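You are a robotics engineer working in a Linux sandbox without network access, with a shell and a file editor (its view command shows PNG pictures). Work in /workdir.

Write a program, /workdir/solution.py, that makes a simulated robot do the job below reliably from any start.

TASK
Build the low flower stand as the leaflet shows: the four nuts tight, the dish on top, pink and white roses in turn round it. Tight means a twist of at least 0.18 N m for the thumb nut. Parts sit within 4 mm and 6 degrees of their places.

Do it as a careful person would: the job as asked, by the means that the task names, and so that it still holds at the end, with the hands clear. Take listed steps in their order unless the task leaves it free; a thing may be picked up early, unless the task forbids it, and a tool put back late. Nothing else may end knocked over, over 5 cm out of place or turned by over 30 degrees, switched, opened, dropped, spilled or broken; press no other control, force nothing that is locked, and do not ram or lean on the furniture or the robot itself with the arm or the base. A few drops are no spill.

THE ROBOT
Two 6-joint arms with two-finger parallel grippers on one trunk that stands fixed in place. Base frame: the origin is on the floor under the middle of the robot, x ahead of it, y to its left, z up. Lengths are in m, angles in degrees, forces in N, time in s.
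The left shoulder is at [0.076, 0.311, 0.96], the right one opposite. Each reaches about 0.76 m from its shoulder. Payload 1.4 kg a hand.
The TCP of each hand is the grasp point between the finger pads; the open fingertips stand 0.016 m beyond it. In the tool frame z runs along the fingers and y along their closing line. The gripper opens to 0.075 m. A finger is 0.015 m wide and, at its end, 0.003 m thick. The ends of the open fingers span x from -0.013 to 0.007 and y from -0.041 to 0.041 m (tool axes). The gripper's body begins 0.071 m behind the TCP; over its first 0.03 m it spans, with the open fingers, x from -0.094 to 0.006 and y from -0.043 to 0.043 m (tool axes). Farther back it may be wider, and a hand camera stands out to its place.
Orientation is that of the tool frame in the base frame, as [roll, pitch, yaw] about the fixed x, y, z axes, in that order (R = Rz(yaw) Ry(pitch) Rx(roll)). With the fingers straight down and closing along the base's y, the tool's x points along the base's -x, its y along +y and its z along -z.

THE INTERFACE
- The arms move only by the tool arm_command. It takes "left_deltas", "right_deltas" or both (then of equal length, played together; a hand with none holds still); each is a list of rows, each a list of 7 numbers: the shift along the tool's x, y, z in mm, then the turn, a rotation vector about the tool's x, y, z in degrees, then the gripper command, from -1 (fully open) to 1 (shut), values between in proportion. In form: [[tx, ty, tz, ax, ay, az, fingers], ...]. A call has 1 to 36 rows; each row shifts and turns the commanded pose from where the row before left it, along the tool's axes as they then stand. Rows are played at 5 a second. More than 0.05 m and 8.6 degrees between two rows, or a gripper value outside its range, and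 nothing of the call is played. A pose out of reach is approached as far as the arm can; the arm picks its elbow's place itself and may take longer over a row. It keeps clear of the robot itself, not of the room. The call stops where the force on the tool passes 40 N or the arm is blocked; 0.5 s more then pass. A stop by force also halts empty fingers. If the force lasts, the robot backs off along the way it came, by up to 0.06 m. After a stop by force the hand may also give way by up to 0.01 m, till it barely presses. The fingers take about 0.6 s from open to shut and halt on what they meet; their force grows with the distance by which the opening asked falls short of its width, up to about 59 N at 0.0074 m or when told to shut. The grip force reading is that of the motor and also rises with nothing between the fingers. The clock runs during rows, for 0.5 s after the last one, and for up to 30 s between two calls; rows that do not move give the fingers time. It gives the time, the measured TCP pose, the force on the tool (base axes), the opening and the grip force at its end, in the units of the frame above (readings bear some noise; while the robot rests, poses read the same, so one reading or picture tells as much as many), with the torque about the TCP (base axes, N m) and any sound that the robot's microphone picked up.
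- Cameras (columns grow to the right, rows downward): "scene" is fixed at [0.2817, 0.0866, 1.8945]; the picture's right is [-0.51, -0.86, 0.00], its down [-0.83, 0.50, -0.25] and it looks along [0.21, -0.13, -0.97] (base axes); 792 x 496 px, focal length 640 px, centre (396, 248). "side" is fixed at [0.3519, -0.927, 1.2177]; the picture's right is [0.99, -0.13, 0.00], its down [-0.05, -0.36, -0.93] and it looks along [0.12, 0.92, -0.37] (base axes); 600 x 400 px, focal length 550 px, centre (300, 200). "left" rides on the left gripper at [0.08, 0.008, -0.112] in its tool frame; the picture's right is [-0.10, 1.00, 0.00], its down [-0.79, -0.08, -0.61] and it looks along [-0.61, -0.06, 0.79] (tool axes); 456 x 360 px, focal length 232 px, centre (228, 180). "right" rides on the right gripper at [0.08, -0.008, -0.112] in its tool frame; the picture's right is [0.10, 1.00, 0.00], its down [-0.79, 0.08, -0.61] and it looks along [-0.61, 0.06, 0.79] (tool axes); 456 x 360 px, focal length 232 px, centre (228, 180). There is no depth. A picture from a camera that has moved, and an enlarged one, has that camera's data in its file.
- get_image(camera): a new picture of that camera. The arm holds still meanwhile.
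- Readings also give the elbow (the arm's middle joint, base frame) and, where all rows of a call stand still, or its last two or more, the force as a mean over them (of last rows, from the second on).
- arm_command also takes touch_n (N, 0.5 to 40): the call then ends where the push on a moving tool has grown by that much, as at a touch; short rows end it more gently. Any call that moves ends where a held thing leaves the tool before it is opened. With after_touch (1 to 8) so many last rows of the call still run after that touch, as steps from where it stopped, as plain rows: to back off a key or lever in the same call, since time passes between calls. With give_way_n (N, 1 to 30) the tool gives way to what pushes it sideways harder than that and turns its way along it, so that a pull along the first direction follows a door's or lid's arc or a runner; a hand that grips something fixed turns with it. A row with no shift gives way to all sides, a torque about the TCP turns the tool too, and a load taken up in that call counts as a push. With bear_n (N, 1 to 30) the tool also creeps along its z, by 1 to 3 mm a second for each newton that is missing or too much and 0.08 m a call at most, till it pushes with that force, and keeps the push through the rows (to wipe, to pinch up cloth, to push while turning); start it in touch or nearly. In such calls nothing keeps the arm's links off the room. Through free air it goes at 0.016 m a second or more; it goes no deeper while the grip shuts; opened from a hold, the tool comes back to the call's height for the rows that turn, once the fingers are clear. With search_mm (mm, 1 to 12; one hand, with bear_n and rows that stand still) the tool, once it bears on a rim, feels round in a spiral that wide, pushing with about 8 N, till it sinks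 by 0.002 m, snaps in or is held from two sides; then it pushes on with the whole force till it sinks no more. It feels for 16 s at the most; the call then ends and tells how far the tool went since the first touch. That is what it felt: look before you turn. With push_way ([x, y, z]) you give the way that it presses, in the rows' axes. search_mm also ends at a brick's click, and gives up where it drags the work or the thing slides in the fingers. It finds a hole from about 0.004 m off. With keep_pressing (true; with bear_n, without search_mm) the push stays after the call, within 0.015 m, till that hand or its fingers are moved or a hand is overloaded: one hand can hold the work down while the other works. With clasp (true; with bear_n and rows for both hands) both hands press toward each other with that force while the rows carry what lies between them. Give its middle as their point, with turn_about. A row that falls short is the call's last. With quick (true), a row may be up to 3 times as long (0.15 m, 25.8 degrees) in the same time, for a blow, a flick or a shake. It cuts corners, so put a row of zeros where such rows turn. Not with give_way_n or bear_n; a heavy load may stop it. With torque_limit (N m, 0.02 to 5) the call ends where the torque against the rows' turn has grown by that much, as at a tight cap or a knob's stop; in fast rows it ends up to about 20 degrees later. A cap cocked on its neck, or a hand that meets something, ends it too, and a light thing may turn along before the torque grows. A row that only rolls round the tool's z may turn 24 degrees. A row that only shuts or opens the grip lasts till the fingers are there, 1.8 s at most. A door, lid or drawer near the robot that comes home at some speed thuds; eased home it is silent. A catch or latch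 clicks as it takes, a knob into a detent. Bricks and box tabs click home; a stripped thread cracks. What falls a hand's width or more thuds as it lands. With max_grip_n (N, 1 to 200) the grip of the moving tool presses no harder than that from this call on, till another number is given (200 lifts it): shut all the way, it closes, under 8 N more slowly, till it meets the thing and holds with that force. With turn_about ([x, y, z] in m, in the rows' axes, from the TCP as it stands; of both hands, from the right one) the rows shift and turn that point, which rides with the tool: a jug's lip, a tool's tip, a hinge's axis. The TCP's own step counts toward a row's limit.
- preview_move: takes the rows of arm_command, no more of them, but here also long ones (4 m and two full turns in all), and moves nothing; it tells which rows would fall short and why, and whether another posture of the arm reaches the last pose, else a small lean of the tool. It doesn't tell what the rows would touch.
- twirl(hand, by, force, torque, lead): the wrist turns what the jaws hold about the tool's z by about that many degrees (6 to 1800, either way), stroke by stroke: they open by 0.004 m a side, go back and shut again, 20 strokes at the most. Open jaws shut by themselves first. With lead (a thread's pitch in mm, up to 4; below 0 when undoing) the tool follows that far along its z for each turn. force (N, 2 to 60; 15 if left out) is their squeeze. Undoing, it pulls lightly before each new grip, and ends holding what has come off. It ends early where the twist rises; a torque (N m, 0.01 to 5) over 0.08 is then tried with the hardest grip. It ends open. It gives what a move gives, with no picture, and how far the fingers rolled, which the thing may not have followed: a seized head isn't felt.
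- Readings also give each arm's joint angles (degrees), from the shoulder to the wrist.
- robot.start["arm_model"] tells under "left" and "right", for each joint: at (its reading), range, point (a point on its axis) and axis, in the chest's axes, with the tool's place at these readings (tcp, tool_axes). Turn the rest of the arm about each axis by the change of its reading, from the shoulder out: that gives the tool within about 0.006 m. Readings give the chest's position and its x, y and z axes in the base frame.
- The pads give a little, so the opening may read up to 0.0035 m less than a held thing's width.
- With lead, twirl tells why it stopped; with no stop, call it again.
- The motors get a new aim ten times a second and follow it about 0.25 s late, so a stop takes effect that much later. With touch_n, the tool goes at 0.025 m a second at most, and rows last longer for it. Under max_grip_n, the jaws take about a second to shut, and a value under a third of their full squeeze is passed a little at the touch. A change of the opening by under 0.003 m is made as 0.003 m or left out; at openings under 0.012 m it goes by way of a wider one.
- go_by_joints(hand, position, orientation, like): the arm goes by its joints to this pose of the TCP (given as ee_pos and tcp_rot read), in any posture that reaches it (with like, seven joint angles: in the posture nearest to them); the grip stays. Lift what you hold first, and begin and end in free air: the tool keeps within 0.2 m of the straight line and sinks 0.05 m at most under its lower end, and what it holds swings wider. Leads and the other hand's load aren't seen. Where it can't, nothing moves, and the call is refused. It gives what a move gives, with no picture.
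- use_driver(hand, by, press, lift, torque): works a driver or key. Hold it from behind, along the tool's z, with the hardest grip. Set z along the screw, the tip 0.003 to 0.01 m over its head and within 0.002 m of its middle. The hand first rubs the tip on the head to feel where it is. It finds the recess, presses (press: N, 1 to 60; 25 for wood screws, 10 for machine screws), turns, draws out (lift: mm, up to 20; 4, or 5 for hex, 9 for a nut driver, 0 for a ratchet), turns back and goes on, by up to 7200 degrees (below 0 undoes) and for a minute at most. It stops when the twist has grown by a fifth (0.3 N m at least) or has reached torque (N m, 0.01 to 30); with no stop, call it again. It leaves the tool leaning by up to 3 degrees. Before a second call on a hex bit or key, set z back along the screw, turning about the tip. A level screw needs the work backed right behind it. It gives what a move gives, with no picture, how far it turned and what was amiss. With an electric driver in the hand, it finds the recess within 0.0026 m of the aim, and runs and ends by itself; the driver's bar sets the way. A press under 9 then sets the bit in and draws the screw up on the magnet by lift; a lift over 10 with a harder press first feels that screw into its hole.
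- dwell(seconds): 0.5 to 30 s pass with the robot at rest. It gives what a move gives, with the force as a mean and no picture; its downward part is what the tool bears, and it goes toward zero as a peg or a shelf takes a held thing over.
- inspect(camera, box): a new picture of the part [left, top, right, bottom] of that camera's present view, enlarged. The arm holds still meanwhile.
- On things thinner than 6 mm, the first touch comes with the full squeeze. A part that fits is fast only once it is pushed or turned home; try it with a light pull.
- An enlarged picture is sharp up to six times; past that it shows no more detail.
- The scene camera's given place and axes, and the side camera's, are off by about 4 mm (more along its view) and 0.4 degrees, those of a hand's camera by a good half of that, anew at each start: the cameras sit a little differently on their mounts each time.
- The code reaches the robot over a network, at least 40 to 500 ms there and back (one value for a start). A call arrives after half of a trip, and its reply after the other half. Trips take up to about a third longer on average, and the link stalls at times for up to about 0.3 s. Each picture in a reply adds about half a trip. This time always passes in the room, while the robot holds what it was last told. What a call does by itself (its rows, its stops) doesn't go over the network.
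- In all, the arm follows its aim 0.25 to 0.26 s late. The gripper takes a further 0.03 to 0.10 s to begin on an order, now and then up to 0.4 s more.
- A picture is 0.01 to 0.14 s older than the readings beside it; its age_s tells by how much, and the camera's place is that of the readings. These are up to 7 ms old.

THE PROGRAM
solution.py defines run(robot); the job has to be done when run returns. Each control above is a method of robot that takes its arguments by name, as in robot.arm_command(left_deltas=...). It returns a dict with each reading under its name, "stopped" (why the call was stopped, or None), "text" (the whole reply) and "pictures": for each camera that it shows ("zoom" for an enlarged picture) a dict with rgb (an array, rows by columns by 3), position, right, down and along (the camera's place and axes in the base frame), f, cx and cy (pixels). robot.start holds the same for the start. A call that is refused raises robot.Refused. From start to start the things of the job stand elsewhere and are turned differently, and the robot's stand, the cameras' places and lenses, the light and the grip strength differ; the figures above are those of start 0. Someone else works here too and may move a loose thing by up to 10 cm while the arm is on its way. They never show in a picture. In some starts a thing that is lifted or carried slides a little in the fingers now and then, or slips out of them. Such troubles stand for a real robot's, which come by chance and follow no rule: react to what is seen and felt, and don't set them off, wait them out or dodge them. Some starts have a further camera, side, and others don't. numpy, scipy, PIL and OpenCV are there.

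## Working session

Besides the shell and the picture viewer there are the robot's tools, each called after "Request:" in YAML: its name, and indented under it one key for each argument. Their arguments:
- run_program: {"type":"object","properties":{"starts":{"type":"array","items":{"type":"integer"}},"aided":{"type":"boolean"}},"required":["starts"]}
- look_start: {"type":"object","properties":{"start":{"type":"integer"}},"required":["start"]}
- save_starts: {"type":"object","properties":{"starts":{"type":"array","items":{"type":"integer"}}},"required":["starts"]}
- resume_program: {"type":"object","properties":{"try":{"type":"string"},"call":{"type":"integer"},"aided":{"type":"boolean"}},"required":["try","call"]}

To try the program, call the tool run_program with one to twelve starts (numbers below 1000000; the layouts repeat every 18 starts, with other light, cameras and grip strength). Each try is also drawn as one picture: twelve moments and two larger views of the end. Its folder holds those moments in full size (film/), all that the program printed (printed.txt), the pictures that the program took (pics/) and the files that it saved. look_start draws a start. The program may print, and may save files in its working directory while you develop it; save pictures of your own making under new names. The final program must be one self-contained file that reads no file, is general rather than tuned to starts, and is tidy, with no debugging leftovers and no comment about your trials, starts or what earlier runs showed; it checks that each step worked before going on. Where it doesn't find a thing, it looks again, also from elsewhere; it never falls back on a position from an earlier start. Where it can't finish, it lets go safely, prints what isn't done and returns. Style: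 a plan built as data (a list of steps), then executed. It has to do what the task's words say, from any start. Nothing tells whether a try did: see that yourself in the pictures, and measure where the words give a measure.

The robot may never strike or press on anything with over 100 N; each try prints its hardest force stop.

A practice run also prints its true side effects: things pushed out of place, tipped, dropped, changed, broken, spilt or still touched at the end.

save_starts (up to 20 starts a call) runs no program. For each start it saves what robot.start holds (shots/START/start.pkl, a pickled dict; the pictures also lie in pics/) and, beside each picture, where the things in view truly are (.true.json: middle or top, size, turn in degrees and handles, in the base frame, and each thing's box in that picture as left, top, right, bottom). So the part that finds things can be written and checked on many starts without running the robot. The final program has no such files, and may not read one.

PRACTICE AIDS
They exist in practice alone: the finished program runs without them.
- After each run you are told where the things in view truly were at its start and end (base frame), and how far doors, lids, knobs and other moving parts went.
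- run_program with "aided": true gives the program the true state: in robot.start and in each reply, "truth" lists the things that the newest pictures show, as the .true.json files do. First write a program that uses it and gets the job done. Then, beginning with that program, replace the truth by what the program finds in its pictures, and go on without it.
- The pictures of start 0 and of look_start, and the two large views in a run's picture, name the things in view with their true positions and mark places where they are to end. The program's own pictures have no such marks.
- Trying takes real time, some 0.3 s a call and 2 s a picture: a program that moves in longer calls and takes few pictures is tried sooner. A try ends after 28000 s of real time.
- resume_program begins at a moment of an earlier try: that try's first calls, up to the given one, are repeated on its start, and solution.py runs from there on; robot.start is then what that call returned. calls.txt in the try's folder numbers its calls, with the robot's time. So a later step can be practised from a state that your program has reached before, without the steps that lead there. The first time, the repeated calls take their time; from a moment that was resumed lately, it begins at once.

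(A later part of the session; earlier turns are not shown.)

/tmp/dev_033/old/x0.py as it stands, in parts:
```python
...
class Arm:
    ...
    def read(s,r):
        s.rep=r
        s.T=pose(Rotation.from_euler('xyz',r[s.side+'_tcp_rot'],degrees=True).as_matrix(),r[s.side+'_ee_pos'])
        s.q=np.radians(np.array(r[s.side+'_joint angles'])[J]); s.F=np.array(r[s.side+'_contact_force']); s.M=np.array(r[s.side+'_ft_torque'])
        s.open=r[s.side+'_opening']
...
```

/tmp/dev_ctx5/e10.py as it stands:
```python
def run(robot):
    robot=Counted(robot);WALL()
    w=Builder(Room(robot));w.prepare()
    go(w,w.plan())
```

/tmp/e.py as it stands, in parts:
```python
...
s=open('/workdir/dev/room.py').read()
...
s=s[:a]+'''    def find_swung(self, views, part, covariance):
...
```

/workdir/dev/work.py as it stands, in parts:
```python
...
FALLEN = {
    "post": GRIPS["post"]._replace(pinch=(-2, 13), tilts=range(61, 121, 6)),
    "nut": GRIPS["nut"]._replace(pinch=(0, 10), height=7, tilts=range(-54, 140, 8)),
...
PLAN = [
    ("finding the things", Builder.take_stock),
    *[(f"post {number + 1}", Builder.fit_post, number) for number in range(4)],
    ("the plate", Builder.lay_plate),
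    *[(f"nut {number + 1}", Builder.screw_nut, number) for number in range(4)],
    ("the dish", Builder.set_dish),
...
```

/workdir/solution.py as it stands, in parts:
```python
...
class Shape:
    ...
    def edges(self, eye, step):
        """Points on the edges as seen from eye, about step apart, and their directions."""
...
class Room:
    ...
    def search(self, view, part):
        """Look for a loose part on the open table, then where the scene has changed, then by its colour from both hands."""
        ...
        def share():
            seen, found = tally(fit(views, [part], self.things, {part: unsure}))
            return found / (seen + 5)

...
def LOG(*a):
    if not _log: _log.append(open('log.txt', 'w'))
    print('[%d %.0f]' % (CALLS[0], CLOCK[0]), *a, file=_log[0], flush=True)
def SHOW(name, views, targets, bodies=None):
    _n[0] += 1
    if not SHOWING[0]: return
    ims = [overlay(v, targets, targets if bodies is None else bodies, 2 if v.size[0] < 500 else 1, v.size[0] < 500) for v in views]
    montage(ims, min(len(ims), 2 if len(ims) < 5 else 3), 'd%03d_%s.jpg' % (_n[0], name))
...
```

```bash
cd /workdir; sed -n 1,300p dev/room.py
```

```text
# ---------------------------------------------------------------- what stands where

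ON_TABLE = doubt(5, 4, 0.01, 0.01)
DICE = np.random.default_rng(0)
CONTENTS = {"post rack": ("post", POST_SLOTS), "rose rack": ("rose", ROSE_SLOTS)}


class Room:
    """The things on the table, as the cameras show them."""

    def __init__(self, robot):
        self.robot, self.things, self.tabletop, self.earlier = robot, [], None, None
        self.arms = [Arm(robot, "left"), Arm(robot, "right")]
        self.scene = Body("scene", None, camera_pose(robot.start["pictures"]["scene"]))
        self.lenses = {camera: View(robot.start["pictures"][camera.name], camera)
                       for camera in [self.scene] + [arm.camera for arm in self.arms]}

    def named(self, name):
        return [thing for thing in self.things if thing.name == name]

    def marks(self):
        """The things whose edges are known well enough to measure by."""
        return [thing for thing in self.things if thing.name != "leaflet" and not thing.lost]

    def other(self, arm):
        return self.arms[arm is self.arms[0]]

    def view(self, camera, points=None, border=12):
        """A new picture, enlarged to these points if there are any."""
        screens = [arm.hand for arm in self.arms] + [arm.links for arm in self.arms if arm.camera is not camera]
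        if points is None:
            return View(self.robot.get_image(camera=camera.name)["pictures"][camera.name], camera, screens)
        lens = self.lenses[camera]
        pixels = np.clip(lens.project(np.array(points)), 0, lens.size)
        half = lens.size / 2 * np.clip(((np.ptp(pixels, axis=0) + 2 * border) / lens.size).max(), 1 / 6, 1)
        middle = np.clip((pixels.min(0) + pixels.max(0)) / 2, half, lens.size - half)
        box = np.round(np.concatenate([middle - half, middle + half])).astype(int).tolist()
        return View(self.robot.inspect(camera=camera.name, box=box)["pictures"]["zoom"], camera, screens)

    def close_up(self, camera, things, border=12):
        return self.view(camera, np.vstack([apply(thing.T, thing.shape.surface) for thing in things]), border)

    def family(self, thing):
        return [body for body in self.things if thing in body.lineage()]

    def add(self, name):
        thing = Body(name, SHAPES[name], upright((0, 0, 0)))
        part, slots = CONTENTS.get(name, (None, []))
        self.things += [thing] + [Body(part, SHAPES[part], upright(slot), thing) for slot in slots]
        return thing

    def outlined(self, thing):
        """A thing and what rides on it, but for the roses, whose petals have no set outline."""
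        return [body for body in self.family(thing) if body is thing or body.name != "rose"]

    def find(self, thing, view, where=True):
        """Look for a thing that stands on the table. Returns whether it was found."""
        family, first, results = self.family(thing), thing.T, []
        for score, thing.T in spot(view, thing.name, [body for body in self.things if body not in family], where):
            turns = (0,) if thing.name == "nut" else range(-20, 25, 5) if thing.name == "dish" else (-3, 0, 3)
            seen, found = seek(view, thing, ON_TABLE, self.outlined(thing), self.things, view.pixels(10 * MM, thing.p),
                               [spun(thing.T, turn) for turn in turns], 2)
            results.append((score + found / (seen + 1) * (0.3 if thing.name == "nut" else 1), thing.T))
        score, T = max(results, key=lambda result: result[0], default=(0, None))
        LOG('find', thing.name, np.round([r[0] for r in results], 2))
        thing.lost = score < (0.85 if thing.name == "nut" else 1.15)
        thing.T = first if thing.lost else T
        return not thing.lost

    def survey(self):
        """Find everything on the table, and the scene camera's height over the table with it."""
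        view, given, self.things = self.view(self.scene), self.scene.p, []
        for name in ["dish", "base", "plate", "rose rack", "post rack"] + 4 * ["nut"]:
            self.find(self.add(name), view)
        loose = [thing for thing in self.things if not thing.holder]
        if sum(thing.lost for thing in loose) > 5:
            raise Trouble("the kit is not to be seen")
        middle = np.mean([thing.p for thing in loose if thing.name != "nut" and not thing.lost], axis=0)
        if not self.find(self.add("leaflet"), view, (norm(GRID) > norm(middle[:2])) & (norm(GRID - middle[:2]) < 0.5)):
            self.things.pop()
        for thing in [thing for thing in loose if thing.lost]:
            if not any(self.find(thing, other) for other in self.look_round(middle, [(55, 0.45), (40, 0.45)])):
                raise Trouble(f"the {thing.name} is not to be seen")
        self.park_both()
        views = [self.close_up(self.scene, self.family(thing)) for thing in loose if thing.name != "nut"]
        views.append(self.close_up(self.scene, self.named("nut")))
        free = {self.scene: doubt(4, 0.4, height=20), **{thing: ON_TABLE for thing in loose}}
        counts = fit(views, [thing for thing in self.marks() if thing.name != "rose"], self.things, free, (6, 4, 3, 2, 1.5, 1.2))
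        LOG('survey', [(t.name, tally(counts, body=t)) for t in loose], (self.scene.p - given) / MM)
        SHOW('survey', views, self.things)
        for arm in self.arms:
            arm.errors[11] += (self.scene.p - given)[2] / 2
        self.sort_roses()
        self.map_table(view)
        self.earlier = view.smooth

    def map_table(self, view):
        """List points on the tabletop, each with its distance from the edge: what shows dark or lies among the things."""
        points = np.dstack([GRID, np.full(GRID.shape[:2], TABLE)])
        dark, cells = tints(view.colours(view.project(points)))["dark"][::4, ::4] > 0.5, points[::4, ::4].reshape(-1, 3)
        rim = ConvexHull(np.vstack([apply(thing.T, thing.shape.surface)[:, :2] for thing in self.marks()])).equations
        among = ((cells[:, :2] @ rim[:, :2].T + rim[:, 2]).max(1) < 0).reshape(dark.shape)
        dark &= (view.shows(cells, [TRUNK]) & (norm(cells[:, :2]) > 0.32)).reshape(dark.shape)
        areas = cv2.connectedComponents((dark | among).astype(np.uint8), connectivity=4)[1]
        depths = math.dist(*cells[:2]) * cv2.distanceTransform((areas == areas[among][0]).astype(np.uint8), cv2.DIST_L2, 5)
        self.tabletop = cells.reshape(*dark.shape, 3), depths

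    def sort_roses(self):
        """The four reddest roses are the pink ones."""
        roses = self.named("rose")
        view, crown = self.close_up(self.scene, roses), np.pad(circle(9, 12), ((0, 0), (0, 1)), constant_values=54) * MM
        colours = np.array([np.median(view.colours(view.project(apply(rose.T, crown))), axis=0) for rose in roses])
        redness = (colours[:, 0] - colours[:, 1]) / colours.sum(1)
        LOG('redness', redness * 100)
        for rose, value in zip(roses, redness):
            rose.tint = "pink" if value > np.median(redness) else "white"

    def overview(self):
        self.park_both()
        return self.view(self.scene)

    def review(self):
        """Find anew the things that are no longer where they were."""
        view, complete = self.overview(), True
        for thing in [thing for thing in self.things if not (thing.holder or thing.name == "leaflet" or self.still_there(view, thing))]:
            complete &= (self.search if thing.name in RESTS else self.find_again)(self.overview(), thing)
            if thing.lost:
                raise Trouble(f"a {thing.name} is nowhere to be seen")
        if complete:
            self.earlier = view.smooth

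    def still_there(self, view, thing):
        """Whether a thing shows where it was, in this picture or a closer one, or too little of that place shows."""
        if thing.lost:
            return False
        seat, family = thing.seat, self.outlined(thing)
        seen, found = tally(fit([view], family, self.things, {thing: doubt(1.5, 0.4, 0.01, 0.01)}, (1.5, 1.2)))
        thing.seat = seat
        if seen >= 30 and found > 0.7 * seen:
            return True
        closer = self.close_up(self.scene, family)
        seen, found = seek(closer, thing, doubt(5, 1, 0.01, 0.01), family, self.things, closer.pixels(7 * MM, thing.p))
        shows = found > (0.5 if thing.name in RESTS else 0.6) * seen
        if thing.name != "nut" or found < 0.6 * seen: LOG('  closer', thing.name, found, seen, twist_to(seat, thing.seat) / U)
        if seen < 30 or not shows:
            thing.seat = seat
        return seen < 30 or shows

    def find_again(self, view, thing):
        """Look for the base or a rack, with what it holds, near where it was."""
        before, family = thing.T, self.outlined(thing)
        guesses = [min((spun(T, turn) for turn in range(0, 360, LOOKS[thing.name][2])), key=lambda T: norm(twist_to(before, T)))
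                   for _, T in spot(view, thing.name, [], norm(GRID - thing.p[:2]) < 0.16)]
        seek(view, thing, doubt(50, 15, 0.01, 0.01), family, self.things, view.pixels(0.11, thing.p),
             guesses + [spun(before, turn) for turn in range(-30, 31, 3)], 4)
        seen, found = tally(fit([self.close_up(self.scene, family)], family, self.things, {thing: ON_TABLE}, (6, 4, 3, 2, 1.5, 1.2)))
        LOG('FIND AGAIN', thing.name, twist_to(before, thing.T) / U, found, seen)
        if found < max(40, 0.55 * seen):
            thing.T = before
        return thing.T is not before

    def search(self, view, part):
        """Look for a loose part on the open table, then where the scene has changed, then by its colour from both hands."""
        base, known = self.named("base")[0], [thing for thing in self.things if thing is not part and not thing.lost]

        def leads():
            yield view, 100 * (1 - tints(view.smooth)["dark"]), known
            yield view, norm(view.smooth - self.earlier), [thing for thing in known if thing.name in ("nut", "post")]
            for other in self.look_round(base.p, [(25, 0.33), (50, 0.4)]) if part.lost else ():
                tinted = 100 * ramp(np.ptp(other.smooth, axis=2) / (other.smooth.mean(2) + 10), 0.3, 0.6)
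                yield other, tinted, [thing for thing in known if thing is not base]

        before = best = (0.52 if part.shape.size < 0.05 else 0.61, part.T)
        for lead in leads():
            best, part.T = max(best, self.search_in(*lead, part), key=lambda match: match[0]), before[1]
            if best[0] > 0.62:
                break
        part.T, part.lost = best[1], part.lost and best is before
        return best is not before

    def search_in(self, view, oddness, cover, part):
        """The best match for a part at the oddest places of the tabletop that these things don't cover."""
        grid = np.stack(np.meshgrid(*(np.arange(2, n, 4) for n in view.size)), -1)
        ground, (cells, depths) = view.on_level(grid, TABLE + 1 * MM).reshape(-1, 3), self.tabletop
        open_ground = (KDTree(cells[depths > 0.015]).query(ground)[0] < 0.012) & view.shows(ground, cover, -1)
        nearness = open_ground / (1 + (norm(ground[:, :2] - part.p[:2]) / 0.35) ** 2)
        oddness = np.float32(np.minimum(oddness, 100) * cv2.resize(nearness.reshape(grid.shape[:2]), oddness.shape[::-1]))
        size = view.pixels(part.shape.size, np.append(part.p[:2], TABLE))
        oddness = cv2.GaussianBlur(oddness, (0, 0), size / 2.5) - 0.7 * cv2.GaussianBlur(oddness, (0, 0), size)
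        results, least = [(0, None)], max(oddness.max() / 3, 3)
        while len(results) < 7 and oddness.max() > least and max(share for share, _ in results) < 0.75:
            pixel = cv2.minMaxLoc(oddness)[3]
            LOG('  peak', pixel, round(oddness.max(), 1))
            cv2.circle(oddness, pixel, int(1.3 * size), 0, -1)
            results.append(self.identify(view, pixel, part))
        share, T = max(results, key=lambda result: result[0])
        LOG('SEARCH', part.name, view.camera.name, np.round([r[0] for r in results], 2), None if T is None else (T[:3, 3].round(3), round(lean_of(T) / DEG)))
        return share, T

    def identify(self, view, pixel, part):
        """How well the part, in any way that it rests, matches what shows at that pixel; and its pose there."""
        others, shape = [thing for thing in self.things if thing is not part and not thing.lost], part.shape
        ray = np.linspace(view.camera.p, view.on_level(pixel, TABLE), 800)
        blocked = np.min([thing.shape.clearance(apply(inv(thing.T), ray), 0.01) for thing in others], axis=0) < 0
        floor = ray[np.argmax(blocked), 2] if blocked.any() else TABLE
        middle = view.on_level(pixel, floor + np.ptp(shape.surface[:, 2]) / 2 * (shape.size < 0.09))
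        closer = self.view(view.camera, middle + 1.9 * shape.size * FACETS)
        spins = range(0, {"plate": 90, "dish": 45}.get(part.name, 1), 6)
        results = [(0.0, None)]
        for level, lean in itertools.product({floor, TABLE} if shape.size > 0.05 else [floor], RESTS[part.name]):
            for bearing in range(0, 360 if lean % 180 else 1, 30):
                guesses = [shape.rested(rot(UP * (bearing + turn) * DEG) @ rot((0, lean * DEG, 0)) @ rot(UP * spin * DEG),
                                        np.append(middle[:2], level)) for turn in ((0, -10, 10) if lean else (0,)) for spin in spins]
                part.T = guesses[0]
                unsure = doubt(30, 8, 0.1 * shape.size / MM, 6) if lean else doubt(30, 8, 0.01, 0.01)
                seen, found = seek(closer, part, unsure, [part], self.things, closer.pixels(0.7 * shape.size, middle), guesses, 1 if lean else 3)
                gaps = [thing.shape.clearance(apply(inv(thing.T) @ part.T, shape.surface), 0.01) for thing in others]
                if found > 15 and np.percentile(np.min(gaps, axis=0), 3) > -5 * MM:
                    results.append((found / (seen + 4) - 0.04 * (lean > 0), part.T))
        LOG('  identify', pixel, round(floor - TABLE, 3), [(round(r[0], 2), round(lean_of(r[1]) / DEG)) for r in sorted(results[1:], key=lambda r: -r[0])[:5]])
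        if results[1:]: part.T = max(results, key=lambda r: r[0])[1]; SHOW('identify', [closer], [part], self.things)
        return max(results, key=lambda result: result[0])

    def free_places(self, part):
        """Poses on the table with room round them for the part, the handiest for both arms first."""
        cells, depths = (values[::3, ::3] for values in self.tabletop)
        spots, needed = cells[depths > 0] + 0.01 * UP, max(part.shape.size + 0.005, 0.05)
        spare = np.min([thing.shape.clearance(apply(inv(thing.T), spots), 0.15) for thing in self.things if thing is not part]
                       + [depths[depths > 0]], axis=0) - needed
        costs = sum(np.maximum(norm(spots - arm.chain.origin), 0.5) ** 2 for arm in self.arms) - 5 * np.minimum(spare, 0.025)
        return [upright((*spots[i, :2], TABLE)) for i in np.argsort(costs) if spare[i] > 0]

    def slide_of(self, arm):
        """How far a held post has slid down: the other hand follows its colour to its end. Infinite if none shows."""
        post, helper, seat, depths = arm.held, self.other(arm), arm.held.seat, np.arange(-10, 100, 0.5) * MM
        view, slide = self.view(helper.camera, apply(post.T, [UP * 0.06, -UP * depths[-1]]), 25), math.inf
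        if self.lock(helper, view):
            seek(view, post, doubt(2, 0.5, 0.01, 1.5), [post], self.things, view.pixels(6 * MM, post.p))
            axis, across = apply(post.T, np.outer(depths, -UP)), unit(np.cross(post.T[:3, 2], post.p - view.camera.p))
            strip = cv2.blur(view.colours(view.project(axis[:, None] + np.outer(np.linspace(-5, 5, 21) * MM, across))), (1, 4))
            steps = np.percentile(norm(strip[8:] - strip[:-8]) / (strip[:-8].mean(2) + 40), 75, axis=1)
            first = np.argmax(steps > 0.14)
            end = first + np.argmax(steps[first:first + 10]) + 4
            if steps[first] > 0.14 and view.shows(axis[:end + 8], [thing for thing in self.things if thing is not post]).all():
                slide = depths[end]
            LOG('slide', round(depths[end] / MM, 1), round(slide / MM, 1), round(steps[end - 4], 2))
            if slide > 4 * MM: SHOW('slid', [view], [post], self.things)
        post.seat, helper.hand.T = seat, helper.pose_at(helper.q)
        return slide

    def find_swung(self, views, part, covariance):
        """Search wider for a held part that matches badly: it may have swung in the fingers. Returns whether it has."""
        grasp, seat = part.holder.T, part.seat
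        swing = 4 * DEG * np.append(np.cross(grasp[:3, 1], part.p - grasp[:3, 3]), grasp[:3, 1])
        unsure = 2 * covariance + np.outer(swing, swing)
        guesses = [grasp @ pose(rot((0, angle, 0)), np.zeros(3)) @ seat
                   for angle in np.linspace(-42, 42, 2 * int(part.shape.size / (3.5 * MM)) + 1) * DEG]

        def share():
            seen, found = tally(fit(views, [part], self.things, {part: unsure}))
            return found / (seen + 5)

        best = (share() + 0.12, seat)
        shares = [best[0] - 0.12]
        for view in views if best[0] < 0.8 else ():
            part.seat = seat
            seek(view, part, unsure, [part], self.things, view.pixels(14 * MM, part.p), guesses, 4)
            shares.append(share())
            best = max(best, (shares[-1], part.seat), key=lambda match: match[0])
        part.seat = best[1]
        LOG('SWUNG' if part.seat is not seat else '  hold', part.name, np.round(shares, 2), twist_to(grasp @ seat, part.T) / U)
        return part.seat is not seat

    def lock(self, arm, view):
        """Move the hand till the things lie on their edges in its camera's picture. Returns whether the picture is of use."""
        targets = [thing for thing in self.marks() if not any(a.hand in thing.lineage() for a in self.arms)]
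        first, best = arm.hand.T, (0, 0, arm.hand.T, arm.hand_doubt())
        for covariance in (arm.hand_doubt(), 2 * arm.hand_doubt() + doubt(6, 1.2)):
            arm.hand.T, unsure = first, math.sqrt(np.trace(covariance[3:, 3:]))
            guesses = [first] + [nudged(first, twist) for twist in
                                 DICE.multivariate_normal(np.zeros(6), covariance, 80 if unsure > 1.2 * DEG else 0)]
            seen, found = seek(view, arm.hand, covariance, targets, self.things, view.f * (0.02 + 2 * unsure), guesses, 5)
            LOG('lock', arm.side, seen, found, twist_to(first, arm.hand.T) / U)
            if found > 1.2 * best[1] + 10:
                best = (seen, found, arm.hand.T, covariance)
            if found > 0.65 * seen:
                break
        seen, found, arm.hand.T, covariance = best
        if found < max(25, 0.45 * seen):
            arm.hand.T = first
            return bool(arm.held) and seen < 40
        arm.doubt[12:, 12:] += covariance - arm.hand_doubt()
        # The other things are known less well than the stand, so it has the last word where it shows.
        base, overall = self.named("base")[0], arm.hand.T
        seen, found = seek(view, arm.hand, covariance, self.outlined(base), self.things, view.pixels(5 * MM, base.p))
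        LOG('  stand', seen, found, twist_to(overall, arm.hand.T) / U)
        if found < max(60, 0.6 * seen):
            arm.hand.T = overall
```

```bash
cd /workdir; sed -n 301,520p dev/room.py; cat dev/dbg.py dev/e10.py
```

```text
        return True

    def look(self, arms, points=None, free=None):
        """Fit the hands and the free things to pictures of these points. Returns the edge counts."""
        views, free = {arm: self.view(arm.camera, points) for arm in arms}, free or {}
        first = {**{arm.hand: arm.hand.seat for arm in arms}, **{thing: thing.seat for thing in free}}
        views = {arm: view for arm, view in views.items() if self.lock(arm, view)}
        if not views:
            return {}
        for thing, covariance in free.items():
            for view in views.values():
                reach = view.pixels(2 * MM + 2 * math.sqrt(covariance[0, 0]), thing.p)
                seek(view, thing, covariance, self.family(thing), self.things, reach)
            if any(thing is arm.held for arm in arms) and self.find_swung(views.values(), thing, covariance):
                first[thing] = thing.seat
        others = {thing: thing.seat for thing in self.marks() if not thing.holder and thing.name != "base" and thing not in free}
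        unsure = {**{arm.hand: arm.hand_doubt() for arm in views}, **dict.fromkeys(others, doubt(1.5, 0.4, 0.01, 0.01)), **free}
        counts = fit(views.values(), self.marks(), self.things, unsure, (4, 3, 2, 1.5, 1.2, 1), {**first, **others})
        LOG('look', [(t.name, [tally(counts, v, t) for v in views.values()], twist_to(t.T @ inv(t.seat) @ first[t], t.T) / U) for t in free])
        SHOW('look', views.values(), self.marks(), self.things)
        for thing, seat in others.items():
            thing.seat = seat
        for arm in views:
            arm.learn()
        return counts

    def viewpoints(self, arm, middle, rises, distances):
        """Hand poses within reach from which the arm's camera shows that point beside the fingers."""
        for bearing, rise, far, turn in itertools.product(range(-180, 180, 15), rises, distances, (0, -25, 25)):
            T = hand((bearing + turn) * DEG, (70 - rise) * DEG, np.zeros(3))
            eye = middle + far * (math.sin(rise * DEG) * UP - math.cos(rise * DEG) * heading(bearing * DEG))
            T = shifted(T, eye - (T @ arm.camera.seat)[:3, 3])
            if arm.chain.leeway(arm.chain.angles(T)) > 8 * DEG:
                yield T

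    def share_in_sight(self, arm, T, points):
        """The share of these points that the arm's camera would show with its hand at T."""
        view, other = copy.copy(self.lenses[arm.camera]), self.other(arm)
        view.camera, view.screens = Body("", None, T @ arm.camera.seat), [other.hand, other.links, Body("", arm.hand.shape, T)]
        return view.shows(points + 0.015 * unit(view.camera.p - points), self.things, 25).mean()

    def go_to_first(self, arm, poses, gap=0.045):
        """Take the hand to the first of these poses that is free and has a clear way."""
        for T in poses:
            q = arm.solve(T)
            if self.clearance(arm, [q], arm.opening, beyond=gap + 0.005)[0] > gap and self.route(arm, q):
                self.travel(arm, T)
                return True
        return False

    def glance(self, arm, middle, rise, far):
        """Look with a hand at the things round that point, from so far off and up. Returns the edge counts."""
        points = np.array([apply(thing.T, thing.shape.bounds[0]) for thing in self.marks() if not thing.holder]
                          + [middle + 1.3 * socket + UP * SOCKET_TOP for socket in 2 * SOCKETS])
        poses = sorted(self.viewpoints(arm, middle, [rise], [far]),
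                       key=lambda T: 0.3 * norm(arm.chain.angles(T)[4:]) - self.share_in_sight(arm, T, points))
        if self.go_to_first(arm, poses, min(0.03 + 2 * math.sqrt(np.trace(arm.hand_doubt()[:3, :3])), 0.06)):
            return tally(self.look([arm]))
        self.park(self.other(arm))
        return 0, 0

    def look_round(self, middle, stances):
        """Pictures of the things round that point from each hand, at each (rise, distance)."""
        for (rise, far), arm in itertools.product(stances, self.arms):
            self.park(self.other(arm))
            if self.glance(arm, middle, rise, far)[1]:
                yield self.view(arm.camera)

    def calibrate(self, arm):
        """Learn where the hand truly is from looks at the base, till two of them have matched well."""
        good = 0
        for rise, far in ((55, 0.42), (38, 0.38), (50, 0.36), (30, 0.42), (62, 0.36), (42, 0.46)):
            seen, found = self.glance(arm, self.named("base")[0].p, rise, far)
            good += found > max(150, 0.62 * seen)
            if good == 2:
                return
        raise Trouble(f"the {arm.side} hand's camera does not find the things")

    def find_fingers(self, arm):
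        """Find how the camera sits on the hand from the outline of the open fingers."""
        fingers = Body("fingers", arm.hand.shape, arm.hand.T)
        view = self.view(arm.camera, apply(arm.hand.T, [(0, y, z) for y in (-0.05, 0.05) for z in (-0.03, 0.02)]))
        view.screens, first = [], arm.camera.seat
        guesses = [arm.camera.T @ upright(UP * step * MM) for step in (0, -3, 3, -6, 6)]
        seen, found = seek(view, arm.camera, doubt(2.5, 0.15), [fingers], [], 0.06 * view.f, guesses, 3)
        LOG('fingers', arm.side, seen, found, twist_to(first, arm.camera.seat) / U)
        SHOW('fingers', [view], [fingers], [])
        if found < 0.5 * seen:
            arm.camera.seat = first
        return found >= 0.5 * seen

    def clearance(self, arm, qs, opening, ignore=(), load=True, beyond=0.03, slack=False):
        """For each joint pose, how far the arm and its load keep from the table, the things and the other arm."""
        local = gripper_shape(round(opening / MM)).surface
        if load and arm.held:
            surface = arm.held.shape.surface
            local = np.vstack([local, apply(arm.held.seat, np.vstack([surface, surface[surface[:, 2] < arm.slide] - arm.slide * UP]))])
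        balls = [[rows[3:] for rows in arm.balls(q)] for q in qs]
        points = np.vstack([np.vstack([apply(arm.pose_at(q), local), middles]) for q, (middles, _) in zip(qs, balls)])
        radii = np.tile(np.concatenate([np.zeros(len(local)), balls[0][1]]), len(qs))
        if slack:
            radii[np.tile(np.pad(local[:, 2] > -0.012, (0, len(balls[0][1]))), len(qs))] = -8 * MM
        gap = points[:, 2] - TABLE - radii
        other = self.other(arm)
        for body in self.things + other.bodies + [TRUNK]:
            if body not in ignore and arm.hand not in body.lineage():
                middle, radius = body.shape.bounds
                near = np.flatnonzero(norm(points - apply(body.T, middle)) < radius + radii + beyond)
                if len(near):
                    found = body.shape.clearance(apply(inv(body.T), points[near]), radii[near] + beyond) - radii[near]
                    gap[near] = np.minimum(gap[near], found - (0.01 if body in other.bodies else 0))
        return np.minimum(gap.reshape(len(qs), -1).min(1), beyond)

    def route(self, arm, goal):
        """Joint poses from the present one to the goal that keep clear of everything, or None."""
        def leg(a, b):
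            return list(np.linspace(a, b, int(np.abs(b - a).max() / (3.5 * DEG)) + 2))

        def clear_part(path):
            tips = np.array([arm.chain.tool(q)[:2, 3] for q in path])
            needed = np.min([gap - 3 * MM + 0.2 * norm(tips - tip) for gap, tip in ends], 0).clip(max=0.022)
            return path[:np.argmin(np.append(self.clearance(arm, path, arm.opening) >= needed, False))]

        def clear(path):
            return len(clear_part(path)) == len(path)

        def drawn(q, height, back):
            T = arm.pose_at(q)
            step = UP * height - T[:3, 2] * back
            way = [arm.solve(shifted(T, s * step)) for s in np.linspace(0, 1, int(norm(step) / 0.02) + 2)]
            return clear_part([q] + list(itertools.takewhile(lambda step: arm.chain.leeway(step) > 3 * DEG, way[1:])))

        def shortened(path):
            for end in range(len(path) - 1, 3, -3):
                if clear(leg(path[0], path[end])):
                    return leg(path[0], path[end])[:-1] + shortened(path[end:])
            return path[:3] + shortened(path[3:]) if path[3:] else path

        def low_ways():
            """Ways on which a load stays near the table till it has to rise."""
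            for share, rise, over in itertools.product((0.85, 0.7, 0.55, 0.4), (0.01, 0.04), (0.01, 0.04)):
                T, up = arm.pose_at(arm.q + share * (goal - arm.q)), drawn(arm.q, rise, 0)
                shaft = [arm.solve(shifted(T, UP * (z - T[2, 3]))) for z in np.linspace(low + rise, high + over, 10)]
                if min(arm.chain.leeway(q) for q in shaft) > 3 * DEG:
                    yield up + leg(up[-1], shaft[0]) + shaft + leg(shaft[-1], goal)

        ends = [(self.clearance(arm, [q], arm.opening)[0], arm.chain.tool(q)[:2, 3]) for q in (arm.q, goal)]
        if ends[1][0] < 0:
            return None
        low, high, trees = min(arm.hand.p[2], arm.pose_at(goal)[2, 3]), arm.pose_at(goal)[2, 3], ([], [])
        for path in filter(clear, low_ways()) if arm.held and high > low + 0.1 else ():
            LOG('route low', arm.side, np.array([arm.chain.tool(q)[:3, 3] for q in path[::len(path) // 6]]).round(2).tolist())
            return path
        for rise, back in itertools.product((0, 0.04, 0.08, 0.12, 0.17, 0.23, 0.3), (0, 0.04)):
            for tree, q in zip(trees, (arm.q, goal)):
                tree.append(drawn(q, max(low + rise - arm.pose_at(q)[2, 3], 0.02 * (rise > 0)), back))
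            up, down = trees[0][-1], trees[1][-1]
            if clear(leg(up[-1], down[-1])):
                LOG('route', arm.side, rise, back, np.array([e[0] for e in ends]) / MM)
                return up + leg(up[-1], down[-1]) + down[::-1]
        for attempt in range(600):
            aim = arm.q + DICE.random() * (goal - arm.q) + DICE.normal([0, -0.25, 0, 0, 0, 0], [0.3, 0.4, 0.4, 0.4, 0.3, 0.2])
            if arm.chain.leeway(aim) > 4 * DEG:
                for tree in trees[::(-1) ** attempt]:
                    branch = min(tree, key=lambda branch: norm((branch[-1] - aim) * [3, 3, 2, 1, 1, 0.5]))
                    tree.append(branch + clear_part(leg(branch[-1], aim)))
                    aim = tree[-1][-1]
                if np.allclose(trees[0][-1][-1], trees[1][-1][-1]):
                    LOG('route by search', arm.side, attempt)
                    return shortened(trees[0][-1] + trees[1][-1][::-1])
        return None

    def travel(self, arm, T):
        """Take the hand to T by a clear way, for which the other arm makes room if need be."""
        if arm.chain.leeway(arm.solve(T)) < 0:
            raise Trouble(f"the {arm.side} arm does not reach there")
        other = self.other(arm)
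        for _ in range(4):
            arm.get_in_step(anyway=True)
            path = self.route(arm, arm.solve(T))
            if path is None and not other.held and not self.parked(other):
                self.park(other)
            elif path is None:
                break
            elif not arm.follow(path) and norm(arm.hand.p - T[:3, 3]) < 0.02:
                return
        raise Trouble(f"the {arm.side} arm finds no clear way")

    def parked(self, arm):
        return norm(twist_to(arm.hand.T, arm.rest)) < 0.1

    def park(self, arm):
        """Take an empty hand out of the way and out of the scene camera's view of the table."""
        if not (arm.held or self.parked(arm)):
            self.travel(arm, arm.rest)

    def park_both(self):
        for arm in self.arms:
            self.park(arm)

    def watch(self, arm, points):
        """Set the other arm where its camera shows the points from across the line of the arm's own."""
        helper, middle = self.other(arm), np.mean(points, axis=0)
        own = unit(middle - arm.camera.p)
        points = np.vstack([points, arm.held.p + np.outer(np.linspace(-0.01, 0.005, 12), UP)])

        def merit(T):
            sight = middle - apply(T, helper.camera.seat[:3, 3])
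            return 2 * self.share_in_sight(helper, T, points) + 1 - abs(own @ unit(sight)) - 1.2 * norm(sight)

        now = merit(helper.hand.T) if self.clearance(helper, [helper.q], helper.opening)[0] > 0.02 else -9
        options = sorted(((merit(T), T) for T in self.viewpoints(helper, middle, (12, 22, 32), (0.24, 0.32, 0.42))),
                         key=lambda option: -option[0])
        LOG('watch', round(now, 2), round(options[0][0], 2))
        self.go_to_first(helper, [T for value, T in options if value > now + 0.2])
def overlay(view, targets, bodies, scale=1, flip=False):
    im = cv2.resize(view.rgb.astype(np.uint8), None, fx=scale, fy=scale, interpolation=cv2.INTER_CUBIC)[:, :, ::-1].copy()
    for b in targets:
        P, W = view.outline(b, bodies)
        if not len(P): continue
        px, n, _, _ = view.trace(b, P, W)
        off, sure = view.find_edges(px, n, 1.0)
        for u, o, s in zip(px, off, sure):
            c = (255, 0, 0) if abs(o) < 1 and s > .2 else (255, 0, 255)
            cv2.circle(im, tuple(int(v) for v in ((u + .5) * scale - .5) * 16), 16, c, -1, cv2.LINE_AA, 4)
    return im[::-1, ::-1] if flip else im
def montage(ims, cols, name):
    h = max(i.shape[0] for i in ims); w = max(i.shape[1] for i in ims)
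    W = np.zeros((h * ((len(ims) + cols - 1) // cols), w * cols, 3), np.uint8)
    for k, i in enumerate(ims): W[h * (k // cols):h * (k // cols) + i.shape[0], w * (k % cols):w * (k % cols) + i.shape[1]] = i
    cv2.imwrite(name, W)
import pickle, time
np.set_printoptions(precision=2, suppress=True, linewidth=220)
U = np.array([MM] * 3 + [DEG] * 3)
_log = []; _n = [0]; CALLS = [0]; CLOCK = [0]
def WALL(): LOG('wall', time.strftime('%H:%M:%S'), time.process_time())
def LOG(*a):
    if not _log: _log.append(open('log.txt', 'w'))
    print('[%d %.0f]' % (CALLS[0], CLOCK[0]), *a, file=_log[0], flush=True)
def SHOW(name, views, targets, bodies=None):
    _n[0] += 1
    if not SHOWING[0]: return
    ims = [overlay(v, targets, targets if bodies is None else bodies, 2 if v.size[0] < 500 else 1, v.size[0] < 500) for v in views]
    montage(ims, min(len(ims), 2 if len(ims) < 5 else 3), 'd%03d_%s.jpg' % (_n[0], name))
class Counted:
    def __init__(s, r): s._r = r; s.start = r.start; s.Refused = r.Refused
    def __getattr__(s, k):
        if k.startswith('_'): raise AttributeError(k)
        def f(**kw):
            CALLS[0] += 1
            r = getattr(s._r, k)(**kw)
            if k in ('inspect', 'get_image'): TAPE.append({n: dict(p, rgb=cv2.imencode('.png', np.asarray(p['rgb']))[1]) for n, p in r['pictures'].items()})
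            CLOCK[0] = r.get('clock', CLOCK[0])
            extra = {a: b for a, b in r.items() if not a.startswith(('left_', 'right_', 'chest', 'clock', 'text', 'pictures', 'stopped', 'truth')) and 'allow a turn' not in a and 'times; it' not in a and a != 'taken' and a != 'stops so far'}
            if r.get('stops so far', 0) != STOPS[0] and 'clock' in r: STOPS[0] = r.get('stops so far', 0); LOG('  text', k, r['text'][:300])
            if r.get('stopped') or extra: LOG('  !!', k, r.get('stopped'), extra)
            return r
        return f
KEEP = []; STOPS = [0]; SHOWING = [1]
def keep(name, view, room):
    KEEP.append(dict(name=name, rgb=view.rgb.astype(np.uint8), f=view.f, cx=view.centre[0] + .5, cy=view.centre[1] + .5, cam=view.camera.T, things=[(t.name, t.T) for t in room.things], hands=[(a.hand.T, a.opening) for a in room.arms]))
    pickle.dump(KEEP, open('keep.pkl', 'wb'))
    cv2.imwrite('k%03d_%s.png' % (len(KEEP), name), view.rgb.astype(np.uint8)[::-1, ::-1, ::-1] if view.size[0] < 500 else view.rgb.astype(np.uint8)[:, :, ::-1])
import io
OWN = ('Builder', 'Work', 'Room', 'Arm', 'Body', 'View', 'Chain', 'Shape', 'Counted')
class _P(pickle.Pickler):
    def persistent_id(s, o):
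        if type(o).__name__ in ('Counted', 'Fake'): return 'ROBOT'
        if type(o).__name__ == 'Shape':
            for n, sh in SHAPES.items():
                if sh is o: return 'shape:' + n
        return o.__name__ if isinstance(o, type) and o.__name__ in OWN else None
    def reducer_override(s, o):
        if type(o).__name__ in OWN:
            d = {k: v for k, v in o.__dict__.items() if k not in ('views', 'reply', 'surface')}
            if d.get('earlier') is not None: d['earlier'] = d['earlier'].astype(np.uint8)
            if type(o).__name__ == 'View': d.update(rgb=None, smooth=None, maps=None)
            return (object.__new__, (type(o),), d)
        return NotImplemented
def dumps(o):
    f = io.BytesIO(); _P(f).dump(o); return f.getvalue()
def loads(b, robot):
    class Un(pickle.Unpickler):
        def persistent_load(s, n): return robot if n == 'ROBOT' else SHAPES[n[6:]] if n.startswith('shape:') else globals()[n]
    return Un(io.BytesIO(b)).load()
def checkpoint(w, note=''):
    open('ck%d.pkl' % CALLS[0], 'wb').write(dumps(w)); LOG('CHECKPOINT', note)
def restore(robot, run, call):
    import glob
    CALLS[0] = call
    return loads(open(glob.glob('/workdir/runs/%s*/ck%d.pkl' % (run, call))[0], 'rb').read(), robot)
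TAPE = []
def taped(f):
    def g(*a, **k):
        e = a[0].earlier; a[0].earlier = None; state = dumps((a, k)); a[0].earlier = e; TAPE.clear()
        try: return f(*a, **k)
        finally: pickle.dump((f.__name__, state, list(TAPE)), open('lk%d.pkl' % CALLS[0], 'wb'))
    return g
Room.look = taped(Room.look); Room.slide_of = taped(Room.slide_of)
class Stop(Exception): pass
def go(w,steps,finish=True):
    for name,*step in steps:
        checkpoint(w,name);t=CLOCK[0]
        if w.do(*step): LOG('DONE',name,round(CLOCK[0]-t))
        else:
            LOG('FAILED',name);print('FAILED',name);checkpoint(w,'failed');break
    for t in w.room.things: t.lost=False
    if finish: w.do(Builder.clear_away)
    checkpoint(w,'end');WALL()
def run(robot):
    robot=Counted(robot);WALL()
    go(Builder(Room(robot)),PLAN)
```

```bash
cd /workdir; sed -i 's/tilts=range(61, 121, 6))/tilts=range(61, 141, 6))/' dev/work.py; grep -n "61, 141" dev/work.py; sleep 240; cat /tmp/t3a.txt
```

```text
20:    "post": GRIPS["post"]._replace(pinch=(-2, 13), tilts=range(61, 141, 6)),
0 2079 89
5 2178 102
14 2096 91
16 2096 91
```

```bash
cd /workdir; sleep 45; cat /tmp/t3a.txt; cat > final.py <<'EOF'
"""Build the final solution.py from dev/, without the logging."""
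import ast, re, sys
src = ''.join(open('/workdir/dev/%s.py' % n).read() for n in 'geo vis chain parts find arm room work'.split())
out = []
for line in src.split('\n'):
    if re.search(r'\b(LOG|SHOW)\(', line): continue
    out.append(line)
src = '\n'.join(out)
src = src.replace("        shares = [best[0] - 0.12]\n", "")
a = """            shares.append(share())
            best = max(best, (shares[-1], part.seat), key=lambda match: match[0])
"""
assert a in src
src = src.replace(a, "            best = max(best, (share(), part.seat), key=lambda match: match[0])\n")
src = re.sub(r'\n{4,}', '\n\n\n', src)
src = open('/workdir/dev/head.txt').read() + src
ast.parse(src)
open(sys.argv[1], 'w').write(src)
EOF
cat > dev/head.txt <<'EOF'
"""Builds the low flower stand: posts, plate, nuts, dish and roses, in the leaflet's order.

The kit is modelled by its edges. Fitting these to the pictures tells where the parts stand, where the
hands truly are, and how a held part lies in the fingers. PLAN, at the end, lists the steps; each checks
its result, and is tried again after a new look round where it has gone wrong.
"""
EOF
python final.py /tmp/final.py && wc /tmp/final.py && python -m pyflakes /tmp/final.py; ./mk.sh work.py e10.py; python -c "import ast;ast.parse(open('solution.py').read())"; rm -rf /tmp/dev_039; cp -r dev /tmp/dev_039; df -h /workdir | tail -1
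```

```text
0 2079 89
5 2178 102
14 2096 91
16 2096 91
  2067  13559 107563 /tmp/final.py
/dev/vda        252G   13G   69G  16% /
python3.13: No module named pyflakes
```

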